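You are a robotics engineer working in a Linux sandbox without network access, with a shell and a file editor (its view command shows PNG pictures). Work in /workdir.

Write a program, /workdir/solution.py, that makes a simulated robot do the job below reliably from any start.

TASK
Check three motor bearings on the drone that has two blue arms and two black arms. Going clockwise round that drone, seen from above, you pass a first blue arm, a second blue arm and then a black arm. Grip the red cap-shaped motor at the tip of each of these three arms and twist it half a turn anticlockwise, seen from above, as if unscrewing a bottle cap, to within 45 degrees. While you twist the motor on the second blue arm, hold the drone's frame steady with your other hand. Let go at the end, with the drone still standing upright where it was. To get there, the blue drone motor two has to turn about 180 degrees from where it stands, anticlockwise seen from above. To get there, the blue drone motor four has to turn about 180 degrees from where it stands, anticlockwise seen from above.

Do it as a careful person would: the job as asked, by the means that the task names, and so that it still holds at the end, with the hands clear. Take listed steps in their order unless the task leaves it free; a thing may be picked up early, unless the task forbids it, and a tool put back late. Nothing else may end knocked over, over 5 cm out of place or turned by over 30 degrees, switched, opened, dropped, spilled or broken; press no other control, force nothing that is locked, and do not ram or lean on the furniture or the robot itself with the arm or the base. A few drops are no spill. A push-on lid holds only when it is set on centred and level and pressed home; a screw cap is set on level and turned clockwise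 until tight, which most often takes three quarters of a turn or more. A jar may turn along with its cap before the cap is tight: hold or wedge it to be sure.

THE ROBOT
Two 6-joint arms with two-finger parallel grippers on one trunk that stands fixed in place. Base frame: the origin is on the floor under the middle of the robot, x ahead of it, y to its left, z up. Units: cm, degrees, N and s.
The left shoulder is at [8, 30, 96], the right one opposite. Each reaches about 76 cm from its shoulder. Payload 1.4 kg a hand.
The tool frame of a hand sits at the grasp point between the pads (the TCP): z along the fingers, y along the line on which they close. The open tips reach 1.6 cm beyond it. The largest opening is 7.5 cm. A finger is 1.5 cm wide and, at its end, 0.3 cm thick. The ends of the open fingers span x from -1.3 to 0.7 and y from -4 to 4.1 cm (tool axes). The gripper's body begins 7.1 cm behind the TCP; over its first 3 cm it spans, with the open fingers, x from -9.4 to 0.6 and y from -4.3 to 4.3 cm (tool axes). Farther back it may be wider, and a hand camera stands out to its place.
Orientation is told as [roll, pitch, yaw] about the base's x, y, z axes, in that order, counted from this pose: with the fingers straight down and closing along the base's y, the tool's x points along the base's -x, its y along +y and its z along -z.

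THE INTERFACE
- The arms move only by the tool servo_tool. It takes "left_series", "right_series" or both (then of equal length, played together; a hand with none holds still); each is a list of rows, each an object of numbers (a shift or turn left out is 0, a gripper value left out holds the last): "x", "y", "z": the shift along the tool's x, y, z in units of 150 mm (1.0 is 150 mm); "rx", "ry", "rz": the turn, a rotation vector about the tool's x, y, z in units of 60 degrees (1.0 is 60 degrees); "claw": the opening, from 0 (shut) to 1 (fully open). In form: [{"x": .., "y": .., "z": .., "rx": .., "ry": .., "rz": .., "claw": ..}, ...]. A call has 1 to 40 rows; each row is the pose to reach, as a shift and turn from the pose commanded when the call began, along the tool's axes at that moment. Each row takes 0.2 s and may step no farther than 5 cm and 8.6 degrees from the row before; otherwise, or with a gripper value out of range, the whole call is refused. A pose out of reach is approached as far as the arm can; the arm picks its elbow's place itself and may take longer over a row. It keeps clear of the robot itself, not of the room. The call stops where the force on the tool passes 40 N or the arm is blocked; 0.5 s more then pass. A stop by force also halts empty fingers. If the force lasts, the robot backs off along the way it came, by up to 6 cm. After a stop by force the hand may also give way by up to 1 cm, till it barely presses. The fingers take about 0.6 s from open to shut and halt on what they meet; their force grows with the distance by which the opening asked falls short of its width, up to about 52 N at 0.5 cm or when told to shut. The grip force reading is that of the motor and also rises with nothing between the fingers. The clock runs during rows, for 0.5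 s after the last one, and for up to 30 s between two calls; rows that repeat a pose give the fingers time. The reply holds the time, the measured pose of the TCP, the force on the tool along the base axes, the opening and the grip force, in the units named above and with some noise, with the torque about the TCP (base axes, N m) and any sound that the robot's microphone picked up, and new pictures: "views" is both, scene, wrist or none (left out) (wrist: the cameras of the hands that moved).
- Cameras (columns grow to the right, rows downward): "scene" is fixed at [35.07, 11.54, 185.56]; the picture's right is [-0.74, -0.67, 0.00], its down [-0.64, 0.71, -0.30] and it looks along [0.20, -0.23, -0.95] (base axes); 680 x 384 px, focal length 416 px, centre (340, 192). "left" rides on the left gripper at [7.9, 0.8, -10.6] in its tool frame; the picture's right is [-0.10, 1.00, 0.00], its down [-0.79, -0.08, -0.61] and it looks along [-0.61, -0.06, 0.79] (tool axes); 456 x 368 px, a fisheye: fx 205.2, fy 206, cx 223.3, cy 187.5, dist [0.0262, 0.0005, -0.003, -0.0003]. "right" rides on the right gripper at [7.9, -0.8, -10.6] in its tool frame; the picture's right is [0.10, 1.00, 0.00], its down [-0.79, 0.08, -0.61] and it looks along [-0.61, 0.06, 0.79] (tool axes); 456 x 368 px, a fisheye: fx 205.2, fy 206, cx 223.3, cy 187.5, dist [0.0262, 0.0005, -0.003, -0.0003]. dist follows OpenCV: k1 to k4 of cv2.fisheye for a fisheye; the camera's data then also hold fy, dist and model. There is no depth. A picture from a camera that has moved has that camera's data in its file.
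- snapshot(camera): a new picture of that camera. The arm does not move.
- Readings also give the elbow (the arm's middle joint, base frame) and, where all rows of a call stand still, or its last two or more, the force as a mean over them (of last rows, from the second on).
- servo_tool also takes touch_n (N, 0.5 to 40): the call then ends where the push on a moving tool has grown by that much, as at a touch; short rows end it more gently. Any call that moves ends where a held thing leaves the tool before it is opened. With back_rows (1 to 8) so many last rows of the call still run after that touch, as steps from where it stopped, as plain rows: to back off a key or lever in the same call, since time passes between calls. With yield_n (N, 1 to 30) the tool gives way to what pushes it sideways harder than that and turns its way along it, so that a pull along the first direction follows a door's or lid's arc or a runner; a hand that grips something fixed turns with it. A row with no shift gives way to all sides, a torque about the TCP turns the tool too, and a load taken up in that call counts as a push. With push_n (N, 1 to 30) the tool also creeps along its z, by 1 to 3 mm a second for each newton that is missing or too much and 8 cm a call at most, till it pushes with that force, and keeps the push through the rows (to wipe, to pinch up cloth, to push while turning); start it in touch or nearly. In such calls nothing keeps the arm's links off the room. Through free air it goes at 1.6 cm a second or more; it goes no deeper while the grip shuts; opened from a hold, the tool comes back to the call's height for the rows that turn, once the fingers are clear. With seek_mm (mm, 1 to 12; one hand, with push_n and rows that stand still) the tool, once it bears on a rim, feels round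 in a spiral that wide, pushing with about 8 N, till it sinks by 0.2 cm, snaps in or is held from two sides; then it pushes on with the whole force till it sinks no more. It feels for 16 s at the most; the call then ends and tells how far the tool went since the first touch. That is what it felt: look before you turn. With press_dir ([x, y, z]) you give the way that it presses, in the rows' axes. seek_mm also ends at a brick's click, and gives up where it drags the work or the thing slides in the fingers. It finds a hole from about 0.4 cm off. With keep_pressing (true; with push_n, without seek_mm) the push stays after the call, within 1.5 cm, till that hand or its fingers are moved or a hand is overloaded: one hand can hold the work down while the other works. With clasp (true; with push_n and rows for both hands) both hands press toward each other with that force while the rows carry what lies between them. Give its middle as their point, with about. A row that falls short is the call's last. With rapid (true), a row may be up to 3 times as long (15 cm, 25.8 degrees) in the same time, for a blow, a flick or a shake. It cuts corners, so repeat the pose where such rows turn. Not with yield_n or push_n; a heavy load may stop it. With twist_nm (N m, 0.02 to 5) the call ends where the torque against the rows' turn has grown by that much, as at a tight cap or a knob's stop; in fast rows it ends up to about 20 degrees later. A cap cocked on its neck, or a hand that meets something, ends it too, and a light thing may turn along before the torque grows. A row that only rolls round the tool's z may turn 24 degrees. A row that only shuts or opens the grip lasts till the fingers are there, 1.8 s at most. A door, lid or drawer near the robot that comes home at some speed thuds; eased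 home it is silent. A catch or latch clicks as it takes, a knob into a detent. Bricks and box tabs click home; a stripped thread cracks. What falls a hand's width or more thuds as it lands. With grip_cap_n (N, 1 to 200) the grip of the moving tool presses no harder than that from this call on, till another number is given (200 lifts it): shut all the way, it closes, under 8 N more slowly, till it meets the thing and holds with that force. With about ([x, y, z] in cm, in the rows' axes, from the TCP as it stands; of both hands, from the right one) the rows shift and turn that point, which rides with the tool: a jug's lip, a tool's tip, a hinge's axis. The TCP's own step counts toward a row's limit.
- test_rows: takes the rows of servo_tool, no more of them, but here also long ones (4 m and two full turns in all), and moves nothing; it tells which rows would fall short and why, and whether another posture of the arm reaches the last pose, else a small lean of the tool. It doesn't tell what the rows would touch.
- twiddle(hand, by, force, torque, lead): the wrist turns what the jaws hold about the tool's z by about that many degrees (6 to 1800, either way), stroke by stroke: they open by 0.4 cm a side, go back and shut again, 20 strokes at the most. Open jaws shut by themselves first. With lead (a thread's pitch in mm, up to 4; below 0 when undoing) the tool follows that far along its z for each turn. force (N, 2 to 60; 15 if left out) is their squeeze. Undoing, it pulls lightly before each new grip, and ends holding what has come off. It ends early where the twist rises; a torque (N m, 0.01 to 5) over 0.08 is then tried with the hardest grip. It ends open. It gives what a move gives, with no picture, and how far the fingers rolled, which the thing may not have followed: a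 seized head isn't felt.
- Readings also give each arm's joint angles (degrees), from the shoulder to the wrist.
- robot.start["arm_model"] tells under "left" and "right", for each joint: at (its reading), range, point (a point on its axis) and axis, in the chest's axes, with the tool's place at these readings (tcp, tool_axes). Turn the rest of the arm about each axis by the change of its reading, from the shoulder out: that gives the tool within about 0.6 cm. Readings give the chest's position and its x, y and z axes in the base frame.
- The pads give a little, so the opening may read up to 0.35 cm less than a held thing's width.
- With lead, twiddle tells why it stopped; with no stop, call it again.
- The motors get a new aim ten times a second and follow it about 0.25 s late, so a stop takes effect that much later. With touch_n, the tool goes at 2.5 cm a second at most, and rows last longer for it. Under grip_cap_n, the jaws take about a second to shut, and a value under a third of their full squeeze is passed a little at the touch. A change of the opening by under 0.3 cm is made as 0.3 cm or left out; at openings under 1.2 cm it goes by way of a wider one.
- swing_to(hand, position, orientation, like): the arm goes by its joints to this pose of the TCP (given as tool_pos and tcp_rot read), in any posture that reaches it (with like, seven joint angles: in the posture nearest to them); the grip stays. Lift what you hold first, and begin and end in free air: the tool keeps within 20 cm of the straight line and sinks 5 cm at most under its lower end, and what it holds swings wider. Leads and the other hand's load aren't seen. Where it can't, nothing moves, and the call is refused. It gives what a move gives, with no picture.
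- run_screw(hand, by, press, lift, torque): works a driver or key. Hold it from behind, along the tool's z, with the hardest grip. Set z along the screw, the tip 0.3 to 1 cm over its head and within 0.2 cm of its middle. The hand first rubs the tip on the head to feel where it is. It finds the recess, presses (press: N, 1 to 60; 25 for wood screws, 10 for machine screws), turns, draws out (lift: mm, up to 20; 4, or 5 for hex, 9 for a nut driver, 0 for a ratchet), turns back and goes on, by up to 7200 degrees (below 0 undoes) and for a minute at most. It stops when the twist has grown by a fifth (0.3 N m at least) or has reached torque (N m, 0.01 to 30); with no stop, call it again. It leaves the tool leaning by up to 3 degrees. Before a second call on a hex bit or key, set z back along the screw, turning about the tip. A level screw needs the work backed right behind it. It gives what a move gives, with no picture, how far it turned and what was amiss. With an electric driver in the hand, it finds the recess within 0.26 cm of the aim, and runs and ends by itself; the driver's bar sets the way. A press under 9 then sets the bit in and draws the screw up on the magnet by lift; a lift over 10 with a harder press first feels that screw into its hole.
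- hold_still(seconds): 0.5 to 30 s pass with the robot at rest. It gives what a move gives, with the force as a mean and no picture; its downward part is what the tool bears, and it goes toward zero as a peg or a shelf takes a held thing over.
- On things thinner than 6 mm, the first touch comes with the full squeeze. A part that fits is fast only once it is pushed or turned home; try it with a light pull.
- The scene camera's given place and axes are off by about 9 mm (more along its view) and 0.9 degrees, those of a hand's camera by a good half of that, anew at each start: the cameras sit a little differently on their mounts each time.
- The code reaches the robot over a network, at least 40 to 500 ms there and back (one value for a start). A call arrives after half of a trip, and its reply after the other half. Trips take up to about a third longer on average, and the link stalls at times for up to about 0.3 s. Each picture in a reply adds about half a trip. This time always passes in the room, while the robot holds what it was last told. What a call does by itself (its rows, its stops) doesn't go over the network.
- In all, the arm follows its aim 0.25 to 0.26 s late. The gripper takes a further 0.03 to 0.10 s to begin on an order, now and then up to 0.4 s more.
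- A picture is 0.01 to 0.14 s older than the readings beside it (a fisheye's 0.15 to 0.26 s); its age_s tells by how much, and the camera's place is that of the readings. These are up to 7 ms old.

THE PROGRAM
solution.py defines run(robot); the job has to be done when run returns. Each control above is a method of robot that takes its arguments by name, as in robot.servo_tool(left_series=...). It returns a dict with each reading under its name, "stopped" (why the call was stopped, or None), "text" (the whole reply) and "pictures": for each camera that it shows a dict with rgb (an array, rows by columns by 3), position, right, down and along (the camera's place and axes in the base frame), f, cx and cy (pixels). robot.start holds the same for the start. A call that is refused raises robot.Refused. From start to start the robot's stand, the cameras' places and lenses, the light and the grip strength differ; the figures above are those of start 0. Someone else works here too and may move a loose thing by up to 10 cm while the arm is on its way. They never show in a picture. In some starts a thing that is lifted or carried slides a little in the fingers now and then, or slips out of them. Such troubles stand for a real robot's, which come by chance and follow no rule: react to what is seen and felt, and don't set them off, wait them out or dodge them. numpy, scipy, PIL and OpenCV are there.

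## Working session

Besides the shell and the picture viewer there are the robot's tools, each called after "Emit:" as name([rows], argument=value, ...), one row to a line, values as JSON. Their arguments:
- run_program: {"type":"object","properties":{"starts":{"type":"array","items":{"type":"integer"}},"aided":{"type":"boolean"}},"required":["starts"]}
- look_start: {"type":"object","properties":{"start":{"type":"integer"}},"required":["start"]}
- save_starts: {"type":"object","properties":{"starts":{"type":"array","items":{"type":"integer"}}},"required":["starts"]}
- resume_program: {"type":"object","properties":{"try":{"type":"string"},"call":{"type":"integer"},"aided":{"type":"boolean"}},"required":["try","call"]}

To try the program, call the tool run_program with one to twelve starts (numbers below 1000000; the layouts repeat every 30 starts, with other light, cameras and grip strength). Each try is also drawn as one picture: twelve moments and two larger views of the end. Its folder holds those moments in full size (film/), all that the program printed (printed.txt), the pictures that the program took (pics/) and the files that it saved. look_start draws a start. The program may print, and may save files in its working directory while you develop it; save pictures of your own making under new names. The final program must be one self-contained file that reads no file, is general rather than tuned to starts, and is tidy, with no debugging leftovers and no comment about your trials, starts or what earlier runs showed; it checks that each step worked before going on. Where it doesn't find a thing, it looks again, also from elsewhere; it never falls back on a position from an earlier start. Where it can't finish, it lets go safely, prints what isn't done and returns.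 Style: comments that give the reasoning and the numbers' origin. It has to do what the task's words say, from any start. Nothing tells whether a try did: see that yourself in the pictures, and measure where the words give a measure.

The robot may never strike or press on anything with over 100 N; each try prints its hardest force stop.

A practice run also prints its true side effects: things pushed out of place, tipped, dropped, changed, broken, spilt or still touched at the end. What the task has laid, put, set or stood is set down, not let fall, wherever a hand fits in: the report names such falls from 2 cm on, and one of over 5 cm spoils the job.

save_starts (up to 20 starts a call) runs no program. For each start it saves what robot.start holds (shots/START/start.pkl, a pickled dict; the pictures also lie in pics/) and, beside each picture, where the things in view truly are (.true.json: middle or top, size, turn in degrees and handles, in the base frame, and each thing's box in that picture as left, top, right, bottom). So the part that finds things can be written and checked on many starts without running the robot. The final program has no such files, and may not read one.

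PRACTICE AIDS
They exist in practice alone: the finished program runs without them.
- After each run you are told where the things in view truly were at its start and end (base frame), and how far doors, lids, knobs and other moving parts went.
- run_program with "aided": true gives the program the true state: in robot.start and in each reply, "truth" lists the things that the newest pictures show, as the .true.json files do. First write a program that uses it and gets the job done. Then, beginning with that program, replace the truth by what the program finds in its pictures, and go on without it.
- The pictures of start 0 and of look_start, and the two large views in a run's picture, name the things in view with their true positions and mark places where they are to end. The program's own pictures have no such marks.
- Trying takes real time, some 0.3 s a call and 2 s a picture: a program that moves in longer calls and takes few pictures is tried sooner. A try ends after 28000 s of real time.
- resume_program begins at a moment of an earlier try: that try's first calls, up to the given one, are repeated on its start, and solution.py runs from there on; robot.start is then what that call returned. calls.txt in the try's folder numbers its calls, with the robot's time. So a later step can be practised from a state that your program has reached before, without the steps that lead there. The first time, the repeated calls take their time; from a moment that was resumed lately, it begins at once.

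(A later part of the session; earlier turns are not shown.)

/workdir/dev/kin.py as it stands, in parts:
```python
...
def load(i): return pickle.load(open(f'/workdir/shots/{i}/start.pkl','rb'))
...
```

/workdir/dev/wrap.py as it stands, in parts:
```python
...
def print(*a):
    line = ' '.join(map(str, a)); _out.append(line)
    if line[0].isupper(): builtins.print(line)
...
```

View /tmp/a.png

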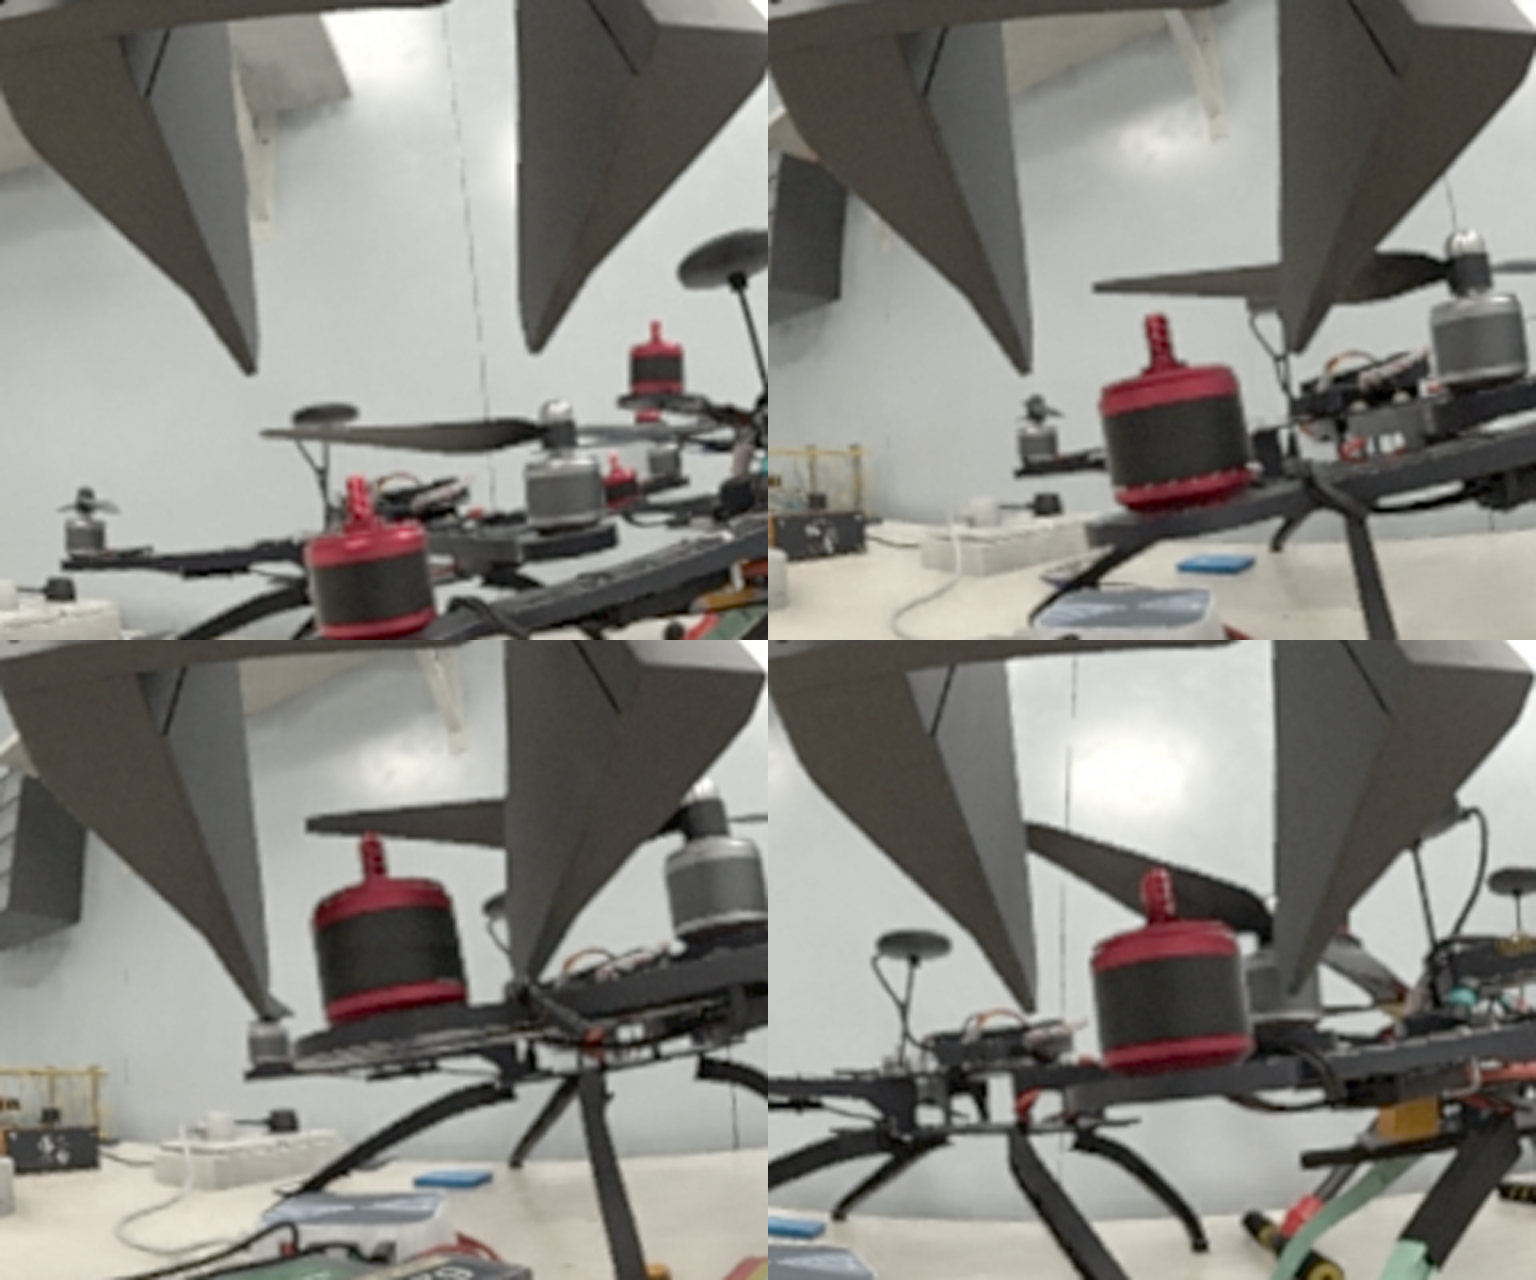

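```bash
cd /workdir; cat dev/build.sh; cat dev/p1_vision.py
```

```text
cd /workdir; cat dev/p1_vision.py dev/p2_arm.py dev/p3_task.py > dev/sol.py
if [ "$1" = final ]; then grep -v '  #D$' dev/sol.py > solution.py; else cat dev/sol.py dev/wrap.py > solution.py; fi
python3 -c "import solution"
"""Twist three motors of the blue-armed drone half a turn anticlockwise.

The scene camera tells roughly where the drone stands. The joint readings are
centimetres off at long reach, so each hand finds its motor in its own camera,
relative to its own fingertips. The far motors cannot be reached with the fingers
pointing down; every motor is therefore pinched from the side and turned in a few
strokes, the hand swinging about the motor's axis.

Units: cm, degrees, N. "Heading" is the direction in which the fingers point, seen
from above; "lean" is their angle from straight down.
"""
from collections import namedtuple
from itertools import permutations

import cv2
import numpy as np
from scipy.optimize import least_squares
from scipy.spatial.transform import Rotation

UP = np.array([0.0, 0.0, 1.0])
FINGERS_DOWN = np.diag([-1.0, 1.0, -1.0])      # tool axes at roll = pitch = yaw = 0

# The drone's shape as it stands on its legs: the middle of each motor's red cap,
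# from the point where the arms cross, with the blue arms towards -x and -y.
CAPS = {"first blue": np.array([8.35, -18.8, 2.25]),
        "second blue": np.array([-22.65, -7.5, 0.35]),
        "black": np.array([-8.35, 18.8, -2.25])}
SHAFT_AXIS = np.array([-0.02, 0.11, 0.99])     # its legs leave the drone 6 degrees aslant
ARM_DROP = 2.2                                 # an arm's top lies this far under its cap

# A motor as stacked cylinders, measured in close-up pictures: (radius, bottom, top,
# paint), heights from the middle of the cap. A paint is (red, motor, not foretold).
RED, BLACK, RED_WITH_HOLES, PLATE = (1, 1, 0), (0, 1, 0), (1, 1, 1), (0, 0, 1)
MOTOR_PARTS = [(2.15, -2.60, -2.00, PLATE),    # the arm's tip
               (1.31, -2.00, -1.63, RED),      # fixed base ring
               (1.40, -1.63, -0.25, BLACK),    # band of the bell
               (1.41, -0.25, 0.31, RED),       # cap
               (1.15, 0.31, 0.32, RED_WITH_HOLES),
               (0.50, 0.32, 0.62, RED),        # nut
               (0.25, 0.62, 1.67, RED)]        # shaft

# The least redness that counts, in grey levels: caps seen from above are lit and must
# stand out from a reddish floor; seen from below they lie in shade.
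RED_IN_LIGHT, RED_IN_SHADE = 10, 4

# The outermost point of a finger's silhouette: tool x and z, and how far it lies
# outside the pad's face.
TIP_X, TIP_Z, TIP_OUTSET = 0.5, 1.45, 0.15


class Trouble(Exception):
    """A step did not work; the message says what was seen or felt."""


# ---------------------------------------------------------------- geometry

def unit(v):
    v = np.asarray(v, float)
    return v / np.linalg.norm(v, axis=-1, keepdims=True)


def turn(axis, degrees):
    """Rotation matrix about a unit axis."""
    return Rotation.from_rotvec(np.asarray(axis, float) * np.radians(degrees)).as_matrix()


def rotvec(matrix):
    """Rotation vector of a matrix, in degrees."""
    return Rotation.from_matrix(matrix).as_rotvec(degrees=True)


def bearing(v):
    """Direction of a vector seen from above, anticlockwise from the base's x."""
    return np.degrees(np.arctan2(v[1], v[0]))


def hand_axes(shaft, heading, lean):
    """Tool axes that close square to the shaft, with this heading and lean about it."""
    tilt = Rotation.from_rotvec(np.cross(UP, shaft)).as_matrix()    # a small angle equals its sine
    return tilt @ turn(UP, heading) @ turn([0, 1, 0], -lean) @ FINGERS_DOWN


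class Drone(namedtuple("Drone", "hub yaw")):
    """Where the drone stands: the crossing of its arms and its turn about the vertical."""

    def place(self, local):
        return self.hub + np.asarray(local) @ turn(UP, self.yaw).T

    def cap(self, name):
        return self.place(CAPS[name])

    @property
    def shaft(self):
        return turn(UP, self.yaw) @ unit(SHAFT_AXIS)


# ---------------------------------------------------------------- pictures

class View:
    """One picture with its camera; points are in the base frame unless called local."""

    def __init__(self, picture, shift=0.0):
        self.rgb = np.asarray(picture["rgb"])
        self.origin = np.asarray(picture["position"], float) + shift
        self.axes = np.array([picture["right"], picture["down"], picture["along"]], float).T
        self.focal = np.array([picture["f"], picture.get("fy", picture["f"])])
        self.centre = np.array([picture["cx"], picture["cy"]])
        self.fisheye = picture.get("dist")

    def _stretch(self, angle):
        return 1 + sum(k * angle ** (2 * i + 2) for i, k in enumerate(self.fisheye))

    def pixel(self, points):
        local = (np.asarray(points) - self.origin) @ self.axes
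        side, ahead = local[..., :2], local[..., 2:]
        if self.fisheye is None:
            return self.centre + self.focal * side / np.maximum(ahead, 1e-6)
        off = np.maximum(np.linalg.norm(side, axis=-1, keepdims=True), 1e-9)
        angle = np.arctan2(off, ahead)
        return self.centre + self.focal * side / off * angle * self._stretch(angle)

    def ray(self, pixels):
        side = (np.asarray(pixels, float) - self.centre) / self.focal
        off = np.maximum(np.linalg.norm(side, axis=-1, keepdims=True), 1e-9)
        angle = np.arctan(off)
        if self.fisheye is not None:
            for _ in range(6):
                angle = off / self._stretch(angle)
        return np.concatenate([side / off * np.sin(angle), np.cos(angle)], -1) @ self.axes.T

    def sample(self, image, points):
        """Values of a one-channel image at these points; 0 outside the picture."""
        u, v = np.round(self.pixel(points)).astype(int).T
        inside = (u >= 0) & (v >= 0) & (u < image.shape[1]) & (v < image.shape[0])
        return inside * image[v * inside, u * inside]

    def red(self, faintest):
        """How much of each pixel is the motors' red, 0 to 1.

        Orange and brown have more green than blue, which is taken off. Dividing by
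        the strongest red close by puts the value 0.5 on the true edge, whatever the
        light and the blur.
        """
        r, g, b = self.rgb.astype(np.float32).transpose(2, 0, 1)
        chroma = cv2.GaussianBlur(r - g - np.maximum(g - b, 0), (0, 0), 0.6)
        close_by = np.ones((5, 5), np.uint8)
        is_red = cv2.dilate((chroma > 0.35 * r + faintest).astype(np.uint8), close_by)
        return is_red * np.clip(chroma / np.maximum(0.85 * cv2.dilate(chroma, close_by), 10), 0, 1)

    def blue(self):
        """Pixels of the arms' sky blue (OpenCV hue near 100), widened over the lattice."""
        mask = cv2.inRange(cv2.cvtColor(self.rgb, cv2.COLOR_RGB2HSV), (90, 85, 40), (110, 255, 255))
        return cv2.dilate(mask, np.ones((3, 3), np.uint8)) > 0


def arm_points(drone, name):
    """Points along the top of one arm, from beside the motor to near the hub."""
    return drone.place(np.outer(np.linspace(0.85, 0.4, 12), CAPS[name])) - ARM_DROP * drone.shaft


def find_drone(view):
    """The drone's stand from one picture, or None.

    Every ordered pair of red spots is tried as the two blue arms' motors, which fixes
    the drone's place, height and turn. The right pair has both arms blue and a third
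    red spot at the tip of the black arm that follows them clockwise.
    """
    mask = cv2.morphologyEx((view.red(RED_IN_LIGHT) > 0.5).astype(np.uint8), cv2.MORPH_CLOSE, np.ones((3, 3), np.uint8))
    _, _, stats, middles = cv2.connectedComponentsWithStats(mask)
    spots = middles[1:][stats[1:, cv2.CC_STAT_AREA] >= 12]
    if len(spots) < 3:
        return None
    rays, blue = view.ray(spots), view.blue()
    span = CAPS["second blue"] - CAPS["first blue"]
    best, best_score = None, 0.0
    for i, j in permutations(np.flatnonzero(rays[:, 2] < -0.1), 2):
        # With the first cap at depth d under the camera, the caps lie d * a + b apart
        # on the level; that must be their known distance.
        first, second = rays[i] / -rays[i, 2], rays[j] / -rays[j, 2]
        a, b = (second - first)[:2], -span[2] * second[:2]
        depth = np.roots([a @ a, 2 * a @ b, b @ b - span[:2] @ span[:2]]).real.max()
        yaw = bearing(depth * a + b) - bearing(span)
        drone = Drone(view.origin + depth * first - turn(UP, yaw) @ CAPS["first blue"], yaw)
        if not 60 < drone.hub[2] < 120:        # no bench is lower or higher than that
            continue
        blueness = min(view.sample(blue, arm_points(drone, n)).mean() for n in ("first blue", "second blue"))
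        to_black = drone.cap("black") - view.origin
        misses = np.linalg.norm(np.cross(rays, to_black), axis=1)
        score = blueness - 0.1 * misses.min()
        if blueness > 0.5 and misses.min() < 3.0 and score > best_score:
            best, best_score = (drone, rays[[i, j, misses.argmin()]]), score
    if best is None:
        return None
    drone, sight = best
    caps = np.array(list(CAPS.values()))
    fit = least_squares(lambda x: (unit(Drone(x[:3], x[3]).place(caps) - view.origin) - sight).ravel(),
                        [*drone.hub, drone.yaw])
    return Drone(fit.x[:3], (fit.x[3] + 180) % 360 - 180)


def draw_motor(view, cap, shaft, box):
    """The motor's model in the box (left, top, width, height) of a picture.

    Gives three layers: the share of each pixel that is red, that is motor, and that
    cannot be foretold.
    """
    fine = 4
    across = unit(np.cross(shaft, cap - view.origin))
    angles = np.linspace(0, 2 * np.pi, 28, endpoint=False)
    ring = np.outer(np.cos(angles), across) + np.outer(np.sin(angles), np.cross(shaft, across))
    eye = (view.origin - cap) @ shaft
    canvas = np.zeros((box[3] * fine, box[2] * fine, 3), np.uint8)
    # Parts nearer to the camera's level hide those farther from it.
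    for radius, bottom, top, paint in sorted(MOTOR_PARTS, key=lambda p: -max(p[1] - eye, eye - p[2])):
        rims = cap + np.concatenate([radius * ring + bottom * shaft, radius * ring + top * shaft])
        outline = ((view.pixel(rims) - box[:2] + 0.5) * fine - 0.5) * 16
        cv2.fillConvexPoly(canvas, cv2.convexHull(outline.round().astype(np.int32)), paint, shift=4)
    return cv2.resize(canvas.astype(np.float32), (int(box[2]), int(box[3])), interpolation=cv2.INTER_AREA)


def box_round(view, cap, size):
    """A square of pixels that reaches `size` cm to each side of the cap."""
    half = int(size * view.focal[0] / np.linalg.norm(cap - view.origin)) + 1
    return np.array([*(view.pixel(cap).round().astype(int) - half), 2 * half, 2 * half])


def cut(image, box):
    """The box out of the image, black where it overhangs."""
    move = np.float32([[1, 0, -box[0]], [0, 1, -box[1]]])
    return cv2.warpAffine(image, move, (int(box[2]), int(box[3])), flags=cv2.INTER_NEAREST)


def motor_evidence(view, red, drawn, box, margin):
    """What the picture says of the model's first two layers, and how much each pixel counts.

    Red counts on the motor and `margin` pixels round it. The outline counts where the
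    background is lighter than the motor, whose red and black both have little green.
    """
    round_it = np.ones((2 * margin + 1,) * 2, np.uint8)
    near = cv2.dilate(drawn[..., 1], round_it)
    in_picture = cut(np.ones_like(red), box)
    green = cut(view.rgb[..., 1], box).astype(np.float32)
    light, dark = cv2.dilate(green, round_it), cv2.erode(green, round_it)
    solid = np.clip((light - green) / np.maximum(light - dark, 1), 0, 1)
    on_outline = (near - cv2.erode(drawn[..., 1], round_it)) * (1 - cv2.dilate(drawn[..., 2], round_it))
    background = cv2.dilate(green * (drawn[..., 1] == 0), round_it)
    contrast = np.clip((background - dark - 40) / 60, 0, 1)
    weight = np.dstack([near * (1 - drawn[..., 2]), on_outline * contrast]) * in_picture[..., None]
    return np.dstack([cut(red, box), solid]), weight


def fit_motor(view, red, cap, shaft):
    """Move the motor's model onto the picture: (cap, shaft, likeness up to 1).

    Its size in the picture gives the distance. The unknowns are counted in steps
    that each shift the outline by about half a pixel.
    """
    distance = np.linalg.norm(cap - view.origin)
    along = unit(cap - view.origin)
    across = unit(np.cross(shaft, along))
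    steps = np.array([across, np.cross(along, across), 10 * along]) * distance * 0.5 / view.focal[0]
    box = box_round(view, cap, 3.6)

    def posed(x):
        return cap + x[:3] @ steps, turn(along, 1.5 * x[3]) @ turn(across, 1.5 * x[4]) @ shaft

    def misfit(x):
        error = (draw_motor(view, *posed(x), box)[..., :2] - seen) * weight
        return cv2.GaussianBlur(error, (0, 0), margin / 2).ravel()

    x = np.zeros(5)
    prior = np.diag([0, 0, 0, 0.05, 0.3])      # the readings give the shaft to a few degrees
    for margin in (4, 3, 2, 2):
        seen, weight = motor_evidence(view, red, draw_motor(view, *posed(x), box), box, margin)
        slopes = np.array([(misfit(x + e) - misfit(x - e)) / 2 for e in np.eye(5)]).T
        for _ in range(3):
            step = np.linalg.solve(slopes.T @ slopes + prior + 0.01 * np.eye(5), slopes.T @ misfit(x) + prior @ x)
            x -= np.clip(step, -3, 3)
    drawn, seen, weight = draw_motor(view, *posed(x), box)[..., 0], seen[..., 0], weight[..., 0]
    likeness = 2 * (drawn * seen * weight).sum() / (((drawn ** 2 + seen ** 2) * weight).sum() + 1e-6)
    return (*posed(x), likeness)


def on_blue_arm(view, cap, shaft):
    """Whether the plate under this motor is blue."""
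    return cut(view.blue().astype(np.float32), box_round(view, cap - ARM_DROP * shaft, 2.3)).mean() > 0.05


LK = []  #D
def find_motor(view, expected, shaft, within, blue):
    """(cap, shaft) of a red motor within that distance of where it is expected, or None.

    With `blue` it must stand on a blue plate: the neighbouring drones have the same
    motors on black arms. A motor's likeness is over 0.8, that of other red under 0.6.
    """
    red = view.red(RED_IN_SHADE)
    area = box_round(view, expected, 3.0 + within)
    searched = cv2.GaussianBlur(cut(red, area), (0, 0), 1.5)
    distance = np.linalg.norm(expected - view.origin)
    found = []
    for nearer in (0.0, 0.6 * within, -0.6 * within):
        cap = expected - nearer * unit(expected - view.origin)
        box = box_round(view, cap, 2.5)
        pattern = cv2.GaussianBlur(draw_motor(view, cap, shaft, box)[..., 0], (0, 0), 1.5)
        common = 2 * cv2.matchTemplate(searched, pattern, cv2.TM_CCORR)
        match = common / (common + cv2.matchTemplate(searched, pattern, cv2.TM_SQDIFF))
        for _ in range(3):
            _, peak, _, corner = cv2.minMaxLoc(match)
            if peak < 0.4:
                break
            cv2.circle(match, corner, int(box[2]) // 2, 0.0, -1)
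            ray = view.ray(view.pixel(cap) + area[:2] + corner - box[:2])
            place, axis, likeness = fit_motor(view, red, view.origin + (distance - nearer) * ray, shaft)
            miss = np.linalg.norm(place - expected)
            LK.append((likeness, miss))  #D
            if likeness > 0.7 and miss < within and (not blue or on_blue_arm(view, place, axis)):
                found.append((likeness, place, axis))
        if found:
            return max(found, key=lambda f: f[0])[1:]
    return None


def find_fingertip(view, expected):
    """Pixel of a dark fingertip that points up the picture before a light background, or None."""
    fine, half = 4, 22                         # the mount's error moves a tip by up to 15 pixels
    box = np.array([*(view.pixel(expected).round().astype(int) - half), 2 * half, 2 * half])
    grey = cv2.resize(cut(cv2.cvtColor(view.rgb, cv2.COLOR_RGB2GRAY), box), None, fx=fine, fy=fine,
                      interpolation=cv2.INTER_CUBIC)
    dark, light = np.percentile(grey, [2, 60])
    count, labels, stats, _ = cv2.connectedComponentsWithStats((grey < (dark + light) / 2).astype(np.uint8))
    rooted = [k for k in range(1, count) if (labels[-1] == k).any()]
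    if light < 1.5 * dark or not rooted:
        return None
    rows, columns = np.nonzero(labels == max(rooted, key=lambda k: stats[k, cv2.CC_STAT_AREA]))
    tip = rows < rows.min() + 2 * fine
    if rows.min() == 0:
        return None
    return box[:2] + (np.array([columns[tip].mean(), rows[tip].mean()]) + 0.5) / fine - 0.5


def mount_error(view, tcp, axes, opening):
    """How far a hand's camera truly sits from its given place, in tool axes, or None.

    The rays to the two fingertips must pass through their known places.
    """
    lhs, rhs = [], []
    for side in (-1, 1):
        tip = tcp + axes @ [TIP_X, side * (opening / 2 + TIP_OUTSET), TIP_Z]
        pixel = find_fingertip(view, tip)
        if pixel is None:
            return None
        ray = view.ray(pixel)
        square = np.eye(3) - np.outer(ray, ray)
        lhs.append(square)
        rhs.append(square @ (tip - view.origin))
    lhs, rhs = np.concatenate(lhs), np.concatenate(rhs)
    shift = np.linalg.lstsq(lhs, rhs, rcond=None)[0]
    # Three times the mount's usual error, or rays that miss, mean that these were no tips.
    if np.linalg.norm(shift) > 1.6 or np.abs(lhs @ shift - rhs).max() > 0.12:
        return None
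    return axes.T @ shift
```

```bash
cd /workdir; cat dev/p2_arm.py
```

```text
# ---------------------------------------------------------------- arms

MOVING_JOINTS = [0, 1, 3, 4, 5, 6]             # the third of the seven listed joints is fixed
ELBOW, WRIST = 2, (3, 4)
# Straighter than this, the joints' friction reads as 40 N on the tool and stops the arm.
LEAST_ELBOW_BEND = 28.0
# Degrees by which friction makes each joint trail its command; three quarters of
# the usual lag, so that making up for it does not overshoot.
JOINT_LAG = np.array([0.18, 0.6, 0.4, 0.4, 0.33, 0.27])
FULL_OPENING = 7.5


class Link:
    """The robot and its newest readings, shared by both arms."""

    def __init__(self, robot):
        self.robot, self.readings = robot, robot.start

    def call(self, control, **arguments):
        try:
            reply = getattr(self.robot, control)(**arguments)
        except self.robot.Refused as refusal:
            raise Trouble(f"{control} was refused: {refusal}") from refusal
        self.readings = {**self.readings, **reply}
        return reply

    def picture(self, camera):
        return self.call("snapshot", camera=camera)["pictures"][camera]


class Arm:
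    """One arm: its kinematics, its moves and its camera."""

    def __init__(self, link, side):
        self.link, self.side = link, side
        model = link.readings["arm_model"][side]
        chest, frame = np.array(link.readings["chest position"]), np.array(link.readings["chest axes"]).T
        self.zero = np.array(model["at"])[MOVING_JOINTS]
        self.limits = np.array(model["range"])[MOVING_JOINTS].T
        self.pivots = chest + np.array(model["point"])[MOVING_JOINTS] @ frame.T
        self.hinges = unit(np.array(model["axis"])[MOVING_JOINTS]) @ frame.T
        self.zero_tcp = chest + frame @ model["tcp"]
        self.zero_axes = Rotation.from_matrix(frame @ np.array(model["tool_axes"]).T).as_matrix()
        self.trailing = np.zeros(6)            # each joint's last direction of travel, -1 to 1
        self.camera_shift = np.zeros(3)

    def reading(self, name):
        return self.link.readings[f"{self.side}_{name}"]

    @property
    def joints(self):
        return np.array(self.reading("joint angles"))[MOVING_JOINTS]

    @property
    def tcp(self):
        return np.array(self.reading("tool_pos"))

    @property
    def axes(self):
        return Rotation.from_euler("xyz", self.reading("tcp_rot"), degrees=True).as_matrix() @ FINGERS_DOWN

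    @property
    def opening(self):
        return self.reading("gripper_width")

    def forward(self, joints):
        """TCP, tool axes, and each joint's pivot and hinge at these joint angles."""
        spin, shift, pivots, hinges = np.eye(3), np.zeros(3), [], []
        for pivot, hinge, angle in zip(self.pivots, self.hinges, joints - self.zero):
            pivots.append(spin @ pivot + shift)
            hinges.append(spin @ hinge)
            step = turn(hinges[-1], angle)
            spin, shift = step @ spin, step @ (shift - pivots[-1]) + pivots[-1]
        return spin @ self.zero_tcp + shift, spin @ self.zero_axes, np.array(pivots), np.array(hinges)

    def inverse(self, tcp, axes, joints):
        """Joint angles for this pose, starting from the given ones; None if out of reach."""
        lever = 20.0                           # cm per radian, about the hand's length
        for _ in range(60):
            at, at_axes, pivots, hinges = self.forward(joints)
            error = np.concatenate([tcp - at, lever * np.radians(rotvec(axes @ at_axes.T))])
            if np.linalg.norm(error) < 0.005:
                return joints
            slopes = np.concatenate([np.cross(hinges, at - pivots).T, lever * hinges.T])
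            step = np.degrees(np.linalg.solve(slopes.T @ slopes + np.eye(6), slopes.T @ error))
            joints = np.clip(joints + step * min(1.0, 20 / np.abs(step).max()), *self.limits)
        return None

    def reaches(self, tcp, axes):
        """Whether the arm reaches this pose with room left to correct it by a centimetre."""
        joints = self.inverse(tcp, axes, self.joints)
        return (joints is not None and joints[ELBOW] > LEAST_ELBOW_BEND + 12
                and np.abs(self.limits - joints).min() > 4)

    def send(self, rows, **options):
        stopped = self.link.call("servo_tool", **{f"{self.side}_series": rows}, **options)["stopped"]
        if stopped:
            self.trailing = np.zeros(6)        # a stop makes the measured pose the commanded one
            raise Trouble(f"the {self.side} arm stopped ({stopped})")

    def move(self, tcp, axes, pace=2.0, opening=None):
        """Take the TCP along a straight line to this pose, at `pace` cm or twice as many degrees a row.

        A joint that reverses must first take up its lag, so that much is added to its
        command; otherwise the hand would bob by 1.5 cm when the shoulder turns back.
        """
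        joints = self.joints
        start, start_axes = self.forward(joints)[:2]
        shift, swing = tcp - self.tcp, rotvec(self.axes.T @ axes)
        count = int(np.ceil(max(np.linalg.norm(shift), np.linalg.norm(swing) / 2, 0.01) / pace))
        trailing, commands = self.trailing, []
        for share in np.arange(1, count + 1) / count:
            aim = self.inverse(start + share * shift, start_axes @ turn(swing, share), joints)
            if aim is None or aim[ELBOW] < min(LEAST_ELBOW_BEND, self.joints[ELBOW] - 3):
                raise Trouble(f"the {self.side} arm cannot reach {np.round(tcp, 1)}")
            trailing = np.clip(trailing + (aim - joints) / 0.15, -1, 1)
            joints = aim
            commands.append(self.forward(aim + JOINT_LAG * (trailing - self.trailing))[:2])
        self.trailing = trailing
        commands.append(commands[-1])          # lets the arm come to rest
        for first in range(0, len(commands), 40):
            rows = []
            for at, at_axes in commands[first:first + 40]:
                values = [*start_axes.T @ (at - start) / 15, *rotvec(start_axes.T @ at_axes) / 60]
                rows.append(dict(zip(("x", "y", "z", "rx", "ry", "rz"), map(float, values))))
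                if opening is not None:
                    rows[-1]["claw"] = opening / FULL_OPENING
            self.send(rows)
            start, start_axes = at, at_axes

    def shift_across(self, distance):
        """Shift the fingers a little along their closing line by one wrist joint alone.

        The shoulder and elbow stay at rest, so their friction does not spoil the height.
        """
        joints = self.joints
        tcp, axes, pivots, hinges = self.forward(joints)
        gains = np.radians(np.cross(hinges, tcp - pivots) @ axes[:, 1])    # cm per degree
        wrist = max(WRIST, key=lambda k: abs(gains[k]))
        joints[wrist] += distance / gains[wrist]
        at, at_axes = self.forward(joints)[:2]
        self.move(self.tcp + at - tcp, self.axes @ axes.T @ at_axes)

    def jaws(self, opening, **options):
        """Open or shut the fingers and wait for them."""
        self.send([{"claw": opening / FULL_OPENING}] * 2, **options)

    def look(self):
        return View(self.link.picture(self.side), self.axes @ self.camera_shift)
```

```bash
cd /workdir; cat dev/p3_task.py
```

```text
# ---------------------------------------------------------------- the job

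# For each motor, in the task's order: the hand, and the headings (from the drone's
# turn) between which it swings. First blue: the reach ends on one side, and on the
# other the hand's camera would meet the next drone. Second blue: clear of the hand
# that holds the frame. Black: clear of a neighbour's propeller.
SWINGS = {"first blue": ("right", -22, 8), "second blue": ("right", 10, 70), "black": ("left", -10, 35)}
HELD_FOR = "second blue"
HALF_TURN = 180.0
# At 70 the camera under the hand still clears what lies on the bench; flatter reaches farther.
LEANS = (70, 74, 78, 82, 85)
PINCH_DROP = 0.25                              # pads on cap and bell, 0.6 above the fixed ring
PINCH_AHEAD = 0.2
SWING_OPENING = 5.2                            # 1.2 clear on each side of the motor
GRIP_FORCE = 20                                # a bearing needs little, and it harms nothing
MOTOR_WIDTHS = (2.35, 3.1)                     # 2.8 across, less what the pads give

# The frame is pinched from above and below on the black arm: this far from its motor
# the arm is flat and free of legs and wires, and its middle lies this far under the cap.
HOLD_INWARD, HOLD_DROP = 7.0, 2.7
HOLD_HEADINGS = (5, 12, 19)                    # across that arm; the later ones spare the wrist
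FRAME_WIDTHS = (0.3, 2.3)

ATTEMPTS = 4


def level(shaft, heading):
    """The direction with this heading that is square to the shaft."""
    return hand_axes(shaft, heading, 90)[:, 2]


def pinch_pose(cap, shaft, heading, lean):
    axes = hand_axes(shaft, heading, lean)
    return cap - PINCH_DROP * shaft - PINCH_AHEAD * axes[:, 2], axes


def hold_pose(cap, shaft, inward, heading):
    """The hand rolled on its side, camera to the left, where it still sees the motor."""
    place = cap + HOLD_INWARD * level(shaft, inward) - HOLD_DROP * shaft
    return place, hand_axes(shaft, heading, 90) @ turn(UP, 90)


class Job:
    """The task's steps, and how far they have got."""

    def __init__(self, robot):
        self.link = Link(robot)
        self.arms = {side: Arm(self.link, side) for side in ("left", "right")}
        self.turned = dict.fromkeys(SWINGS, 0.0)
        self.drone = None
        self.lookouts = {}                     # for each arm at work, the pose by which it came in

    def done(self, name):
        return self.turned[name] > HALF_TURN - 5

    # ---- getting about

    def wait_aside(self, arm, heading=0, lean=70):
        """Before the shoulder, above all that stands on the bench and out of the scene camera's way."""
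        place = np.array([45.0, arm.pivots[0][1], 108.0])
        arm.move(place, hand_axes(UP, heading, lean), pace=2.5, opening=FULL_OPENING)

    def calibrate(self, arm):
        """Learn where the camera sits from the fingertips, seen against the wall."""
        for heading, lean in ((0, 70), (20, 75), (-20, 75), (0, 85)):
            self.wait_aside(arm, heading, lean)
            shift = mount_error(arm.look(), arm.tcp, arm.axes, arm.opening)
            print('calib', arm.side, shift)  #D
            if shift is not None:
                arm.camera_shift = shift
                return
        print(f"The {arm.side} camera does not make out its fingertips; its given place is used.")

    def survey(self):
        """Find the drone afresh: from the scene camera, else from a hand's."""
        for _ in range(2):
            drone = find_drone(View(self.link.picture("scene")))
            if drone is not None:
                return drone
        # Looking in from beside the drone; a finger may hide a motor, hence several headings.
        for side, heading in (("right", 30), ("right", 50), ("right", 15), ("left", -50), ("left", -30)):
            arm = self.arms[side]
            self.wait_aside(arm, heading, 35)
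            drone = find_drone(arm.look())
            self.wait_aside(arm)
            if drone is not None:
                return drone
        raise Trouble("no picture shows a drone with two blue arms")

    def sight(self, arm, name, cap, within, blue=False):
        """(cap, shaft) of a motor as this hand's camera and readings place it."""
        for _ in range(2):
            found = find_motor(arm.look(), cap, self.drone.shaft, within, blue)
            if found is not None:
                print('  sight', name, found[0], found[0] - cap, 'in tool', arm.axes.T @ (found[0] - arm.tcp))  #D
                return found
        raise Trouble(f"the {arm.side} hand does not see the motor on the {name} arm")

    def first_sight(self, arm, name, heading):
        """Look at a motor from far enough for the scene camera's error, up to 5 cm, not to matter."""
        cap, shaft = self.drone.cap(name), self.drone.shaft
        lookout = cap - 11 * level(shaft, heading) + 10 * UP, hand_axes(shaft, heading, 65)
        arm.move(*lookout, pace=2.5)
        self.lookouts[arm] = lookout
        return self.sight(arm, name, cap, 6.5, blue="blue" in name)[0]

    def line_up(self, arm, name, cap, pose_for):
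        """Look and nudge till the hand is at pose_for(cap, shaft); gives the cap.

        The joints have play, so only a new picture tells whether a nudge arrived. Along
        the closing line it must be right to a millimetre: a finger that touches first
        shoves the drone and rolls the motor.
        """
        for allowed in np.linspace(0.1, 0.3, 10):
            cap, shaft = self.sight(arm, name, cap, 2.0)
            tcp, axes = pose_for(cap, shaft)
            miss = axes.T @ (tcp - arm.tcp)
            if np.any(np.abs(miss) > (0.45, 0.9, 0.5)):
                arm.move(tcp, axes, pace=1.0)
            elif abs(miss[1]) > allowed:
                arm.shift_across(miss[1])
            else:
                return cap
        raise Trouble(f"the {arm.side} hand does not come to rest at the {name} arm")

    @staticmethod
    def check_grips(twister, holder):
        """The openings must be the widths of what the hands are to hold; either may be None."""
        for arm, widths, what in ((twister, MOTOR_WIDTHS, "the motor"), (holder, FRAME_WIDTHS, "the frame")):
            if arm and not widths[0] < arm.opening < widths[1]:
                raise Trouble(f"the {arm.side} fingers are {arm.opening:.1f} cm apart, so not on {what}")

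    def withdraw(self, arm):
        """Let go, draw the fingers back off the drone and leave by the way the hand came."""
        if arm.opening < SWING_OPENING - 0.5:
            arm.jaws(SWING_OPENING)
        if np.linalg.norm(arm.tcp - self.lookouts[arm][0]) > 3:
            on_its_side = abs(arm.axes[2, 1]) > 0.5    # then one finger is under the frame
            back = -4 * unit(arm.axes[:, 2] * [1, 1, 0]) + (0 if on_its_side else 2.5) * UP
            arm.move(arm.tcp + back, arm.axes, pace=1.5)
            arm.move(*self.lookouts[arm])
        del self.lookouts[arm]

    def clear_hands(self):
        """Take the hands aside, the last to come first; one that is stopped tries once more."""
        for arm in list(self.lookouts)[::-1]:
            try:
                self.withdraw(arm)
            except Trouble:
                self.withdraw(arm)
            self.wait_aside(arm)

    # ---- the work

    def hold_frame(self, arm):
        drone = self.drone
        inward = bearing(drone.hub - drone.cap("black"))
        cap = self.first_sight(arm, "black", drone.yaw + HOLD_HEADINGS[0])
        heading = next((drone.yaw + h for h in HOLD_HEADINGS
                        if arm.reaches(*hold_pose(cap, drone.shaft, inward, drone.yaw + h))), None)
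        if heading is None:
            raise Trouble(f"the {arm.side} hand cannot reach the frame")
        tcp, axes = hold_pose(cap, drone.shaft, inward, heading)
        # Roll over while still high, with the fingers dipped so that the wrist stays in its range.
        arm.move(tcp - 8 * axes[:, 2] + 7 * UP, axes @ turn([1, 0, 0], 12), opening=SWING_OPENING)
        for back in (5.0, 3.0, 0.0):
            cap, shaft = self.sight(arm, "black", cap, 3.0)
            tcp, axes = hold_pose(cap, shaft, inward, heading)
            arm.move(tcp - back * axes[:, 2], axes, pace=1.5)
        self.line_up(arm, "black", cap, lambda cap, shaft: hold_pose(cap, shaft, inward, heading))
        arm.jaws(0.0, grip_cap_n=GRIP_FORCE)
        print(' holding', arm.opening, arm.reading('grasp_force'), arm.tcp, arm.reading('contact_force'), arm.joints)  #D
        self.check_grips(None, arm)

    def plan_swing(self, arm, name, cap):
        """(first heading, last heading, lean): the widest swing in reach, with the steepest fingers."""
        first, last = self.drone.yaw + np.array(SWINGS[name][1:])
        for cut_first, cut_last in ((0, 0), (5, 0), (10, 0), (0, 10), (15, 0), (0, 15)):
            ends = first + cut_first, last - cut_last
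            for lean in LEANS:
                if all(arm.reaches(*pinch_pose(cap, self.drone.shaft, heading, lean)) for heading in ends):
                    return (*ends, lean)
        raise Trouble(f"the {arm.side} hand cannot reach the motor on the {name} arm")

    def twist(self, name, holder=None):
        """Turn a motor by what is left of its half turn, stroke by stroke."""
        arm, shaft = self.arms[SWINGS[name][0]], self.drone.shaft
        middle = self.drone.yaw + np.mean(SWINGS[name][1:])
        cap = self.first_sight(arm, name, middle)
        arm.move(cap - 5 * level(shaft, middle) + 4.5 * UP, hand_axes(shaft, middle, 75), opening=SWING_OPENING)
        cap = self.sight(arm, name, cap, 3.0)[0]
        first, last, lean = self.plan_swing(arm, name, cap)
        print(' plan', first, last, lean)  #D
        tcp, axes = pinch_pose(cap, shaft, last, lean)
        arm.move(tcp + shaft - axes[:, 2], axes, pace=1.0)

        # The readings' error changes over the swing, so the motor seems to wander by a few
        # millimetres between its ends. The hand follows that, or it would drag the drone.
        wander = np.zeros(3)
        while not self.done(name):
            at_end = self.sight(arm, name, cap, 2.0)[0]
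            arm.move(*pinch_pose(at_end - wander, shaft, first, lean), pace=1.5)
            cap = self.line_up(arm, name, at_end - wander, lambda cap, _: pinch_pose(cap, shaft, first, lean))
            wander = at_end - cap
            arm.jaws(0.0, grip_cap_n=GRIP_FORCE)
            self.check_grips(arm, holder)
            angle = min(last - first, HALF_TURN - self.turned[name])
            print(' gripped', arm.opening, arm.axes.T @ (arm.tcp - pinch_pose(cap, shaft, first, lean)[0]), arm.joints)  #D
            self.stroke(arm, name, cap, angle, wander * angle / (last - first))
            print(' turned', round(self.turned[name], 1), arm.opening, arm.reading('contact_force'))  #D
            self.check_grips(arm, holder)
            arm.jaws(SWING_OPENING)

    def stroke(self, arm, name, cap, angle, wander):
        """Swing the hand about the gripped motor and count what the readings say it turned.

        A call ends early where the motor leaves the fingers, so the count holds then too.
        """
        before, swing = arm.axes, turn(self.drone.shaft, angle)
        try:
            arm.move(cap + wander + swing @ (arm.tcp - cap), swing @ before, pace=1.5)
        finally:
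            swept = rotvec(arm.axes @ before.T) @ self.drone.shaft
            self.turned[name] += swept
        if swept < angle / 3:
            raise Trouble(f"the motor on the {name} arm does not turn")

    def check_bearing(self, name):
        """One motor's half turn; after a mishap the hands withdraw and begin with a new look."""
        holder = self.arms["left"] if name == HELD_FOR else None
        for attempt in range(1, ATTEMPTS + 1):
            try:
                self.drone = self.survey()
                print(' drone', self.drone)  #D
                if holder:
                    self.hold_frame(holder)
                self.twist(name, holder)
            except Trouble as trouble:
                if attempt == ATTEMPTS and not self.done(name):
                    raise
                print(f"Looking again, as {trouble}.")
            self.clear_hands()
            if self.done(name):
                return

    def carry_out(self):
        for arm in self.arms.values():
            self.calibrate(arm)
        for name in SWINGS:
            self.check_bearing(name)
        # The drone is found by its motors' heights and places, so only while it stands upright.
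        before, after = self.drone, self.survey()
        if np.linalg.norm((after.hub - before.hub)[:2]) > 4:
            raise Trouble("the drone no longer stands where it did")


def run(robot):
    job = Job(robot)
    try:
        job.carry_out()
    except Trouble as trouble:
        print(f"Not finished: {trouble}.")
        try:
            job.clear_hands()
        except Trouble as stuck:
            print(f"The hands are not clear: {stuck}.")
    for name, angle in job.turned.items():
        print(f"Motor on the {name} arm: turned by {angle:.0f} degrees{'' if job.done(name) else ', not done'}.")
```

```bash
cd /workdir; ls; ls runs | tail -20; ls dev; ls runs/011_start16 2>/dev/null; cat dev/wrap.py; cat dev/an4.py
```

```text
dev
pics
runs
shots
solution.py
start0
005_start3
006_start3
007_start3
008_start0
009_start1
009_start2
009_start4
009_start5
009_start6
009_start8
010_start4
010_start9
011_start12
011_start13
011_start16
011_start22
011_start31
011_start38
011_start4
011_start7
an1.py
an2.py
an3.py
an4.py
base.py
build.sh
chk.py
dim.py
kin.py
mkset.py
p1_vision.py
p2_arm.py
p3_task.py
reach.py
reach2.py
set.pkl
sheet.py
sol.py
t_dims.py
t_f3.py
t_fail.py
t_fit.py
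t_fit2.py
t_hold.py
t_plate.py
t_r3.py
t_scene.py
t_set.py
tips.py
vis.py
wrap.py
calls.txt
debug.txt
film
film.png
log.pkl
pics
printed.txt
solution.py


import pickle, builtins
np.set_printoptions(precision=2, suppress=True, linewidth=200)
_run = run
_out = []
def print(*a):
    line = ' '.join(map(str, a)); _out.append(line)
    if line[0].isupper(): builtins.print(line)
class _Spy:
    def __init__(s, robot):
        s._r = robot; s.start = robot.start; s.Refused = robot.Refused; s.log = [('start', {}, robot.start)]; s.last = None
    def __getattr__(s, n):
        f = getattr(s._r, n)
        def g(**kw):
            r = f(**kw); s.log.append((n, kw, r))
            if r.get('truth'):
                T = {x['name']: x for x in r['truth']}
                d = T.get('blue-armed drone')
                now = (d and (d['centre'], d['yaw'], d['tilt']), [v['now'] for k, v in T.items() if 'blue drone motor' in k])
                if now != s.last: print('      TRUE', len(s.log) - 1, *now)
                s.last = now
            return r
        return g
def run(robot):
    spy = _Spy(robot)
    try: _run(spy)
    finally:
        pickle.dump(spy.log, open('log.pkl', 'wb'))
        open('debug.txt', 'w').write('\n'.join(_out) + '\n')
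import pickle,sys,glob,re,numpy as np
np.set_printoptions(precision=2,suppress=True,linewidth=200)
for run in sys.argv[1:]:
    log=pickle.load(open(run+'/log.pkl','rb')); txt=open(run+'/debug.txt').read()
    last={};ev=[];F=0;tilt=0
    for i,(n,k,r) in enumerate(log):
        for s in ('left','right'):
            if s+'_contact_force' in r: F=max(F,np.linalg.norm(r[s+'_contact_force']))
        for t in r.get('truth') or []:
            if t['name']=='blue-armed drone': tilt=max(tilt,t['tilt'])
            if t['name'] in('black drone motor one','skid drone motor three'):
                now=(t['centre'],abs(t['now']))
                if t['name'] in last and now!=last[t['name']]: ev.append((i,t['name'][:5],now))
                last[t['name']]=now
    g=np.array([[float(x) for x in re.findall(r'-?[\d.]+(?:e-?\d+)?',l)] for l in txt.split('\n') if l.startswith(' gripped')])
    it=np.array([[float(x) for x in re.findall(r'-?[\d.]+(?:e-?\d+)?',l.split('in tool')[1])] for l in txt.split('\n') if 'in tool' in l])
    near=it[(np.abs(it[:,2])<1)&(np.abs(it[:,0])<3)]
    print(run[-11:],'lean',[l.split()[-1] for l in txt.split('\n') if l.startswith(' plan')],'hold',[l.split()[1] for l in txt.split('\n') if 'holding' in l],'w',g[:,0].min(),g[:,0].max(),'up',g[:,1].min(),g[:,1].max(),'elbow',g[:,6].min(),'dip',near[:,0].min(),'lat',np.abs(near[:,1]).max(),'F %.0f'%F,'tilt',tilt,ev[:5])
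```

```bash
cd /workdir; ls shots | head -50; python3 - <<'E'
import json,glob
f=glob.glob('shots/16/pics/*scene*.true.json')+glob.glob('shots/16/*scene*.true.json')
print(f)
d=json.load(open(f[0]))
for t in (d if isinstance(d,list) else d.get('things',d)):
    print(t)
E
```

```text
0
1
10
11
12
13
14
15
16
17
18
19
2
20
21
22
23
24
25
26
27
28
29
3
30
31
32
33
34
35
36
37
38
39
4
5
6
7
8
9
['shots/16/pics/000_scene.true.json']
{'name': 'blue-armed drone', 'centre': [69.4, -2.8, 88.0], 'size': [41.7, 49.3, 24.0], 'yaw': -90.0, 'tilt': 0, 'foot_top_z': [76.0, 100.0], 'box': [195, 176, 429, 384]}
{'name': 'blue drone motor one', 'centre': [46.7, -10.1, 90.8], 'moves': 'turns', 'axis': [-0.02, 0.11, 0.99], 'pivot': [46.8, -10.3, 89.3], 'now': -0.0, 'shut_open': [0.0, 360.0], 'box': [358, 175, 374, 192]}
{'name': 'blue drone motor two', 'centre': [61.0, 16.2, 88.2], 'moves': 'turns', 'axis': [-0.02, 0.11, 0.99], 'pivot': [61.1, 16.0, 86.7], 'now': 0.0, 'shut_open': [0.0, 360.0], 'box': [412, 327, 429, 344]}
{'name': 'blue drone motor four', 'centre': [77.7, -21.4, 92.7], 'moves': 'turns', 'axis': [-0.02, 0.11, 0.99], 'pivot': [77.7, -21.6, 91.1], 'now': -0.0, 'shut_open': [0.0, 360.0], 'box': [197, 247, 214, 264]}
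{'name': 'long usb cable', 'centre': [59.8, 33.1, 77.9], 'corners': [[70.3, 26.7, 78.1], [55.0, 47.9, 76.3], [55.0, 47.9, 76.3], [66.8, 24.9, 80.7]], 'top_z': 80.8, 'box': [456, 376, 496, 384]}
{'name': 'two-pin plug', 'centre': [60.0, -32.7, 76.7], 'size': [5.4, 3.4, 1.4], 'yaw': -86.0, 'tilt': 0, 'foot_top_z': [76.0, 77.4], 'box': [235, 172, 261, 196]}
{'name': 'adapter cord', 'centre': [60.0, -24.4, 76.6], 'corners': [[63.4, -23.5, 77.5], [59.7, -21.2, 76.3], [59.8, -30.0, 76.7], [59.8, -30.0, 76.7]], 'top_z': 77.5, 'box': [255, 189, 286, 220]}
{'name': 'small battery red lead', 'centre': [61.5, 31.4, 76.4], 'corners': [[64.5, 33.3, 76.4], [60.9, 33.2, 76.2], [60.1, 29.9, 76.2], [63.2, 28.7, 77.2]], 'top_z': 77.2}
{'name': 'small battery black lead', 'centre': [61.9, 31.3, 76.5], 'corners': [[64.4, 32.6, 76.4], [60.9, 32.4, 76.2], [60.5, 30.3, 76.2], [63.3, 29.4, 77.2]], 'top_z': 77.2}
{'name': 'short usb cable', 'centre': [62.8, 32.3, 77.5], 'corners': [[71.5, 23.9, 78.2], [59.0, 44.9, 76.3], [58.9, 44.6, 76.3], [70.7, 23.7, 78.8]], 'top_z': 79.8}
{'name': 'slim battery', 'centre': [61.6, 17.9, 77.7], 'size': [10.5, 1.9, 3.4], 'yaw': 168.0, 'tilt': 0, 'foot_top_z': [76.0, 79.4], 'box': [393, 329, 442, 369]}
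{'name': 'long cable small plug', 'centre': [55.0, 48.9, 76.3], 'size': [1.0, 0.6, 2.2], 'yaw': 0.0, 'tilt': 89, 'foot_top_z': [76.0, 76.7]}
{'name': 'green-label battery', 'centre': [64.8, 25.2, 77.5], 'size': [11.5, 3.7, 3.0], 'yaw': 168.0, 'tilt': 0, 'foot_top_z': [76.0, 79.0], 'box': [424, 363, 465, 384]}
{'name': 'short cable small plug', 'centre': [59.0, 45.9, 76.3], 'size': [1.0, 0.6, 2.2], 'yaw': 0.0, 'tilt': 89, 'foot_top_z': [76.0, 76.7]}
{'name': 'grey battery plug', 'centre': [58.3, -12.6, 76.4], 'size': [1.6, 0.8, 2.2], 'yaw': -177.0, 'tilt': 90, 'foot_top_z': [76.0, 76.8], 'box': [311, 232, 323, 242]}
{'name': 'big battery', 'centre': [64.5, 20.6, 77.8], 'size': [12.8, 3.9, 3.6], 'yaw': 162.0, 'tilt': 0, 'foot_top_z': [76.0, 79.6], 'box': [385, 345, 453, 384]}
```

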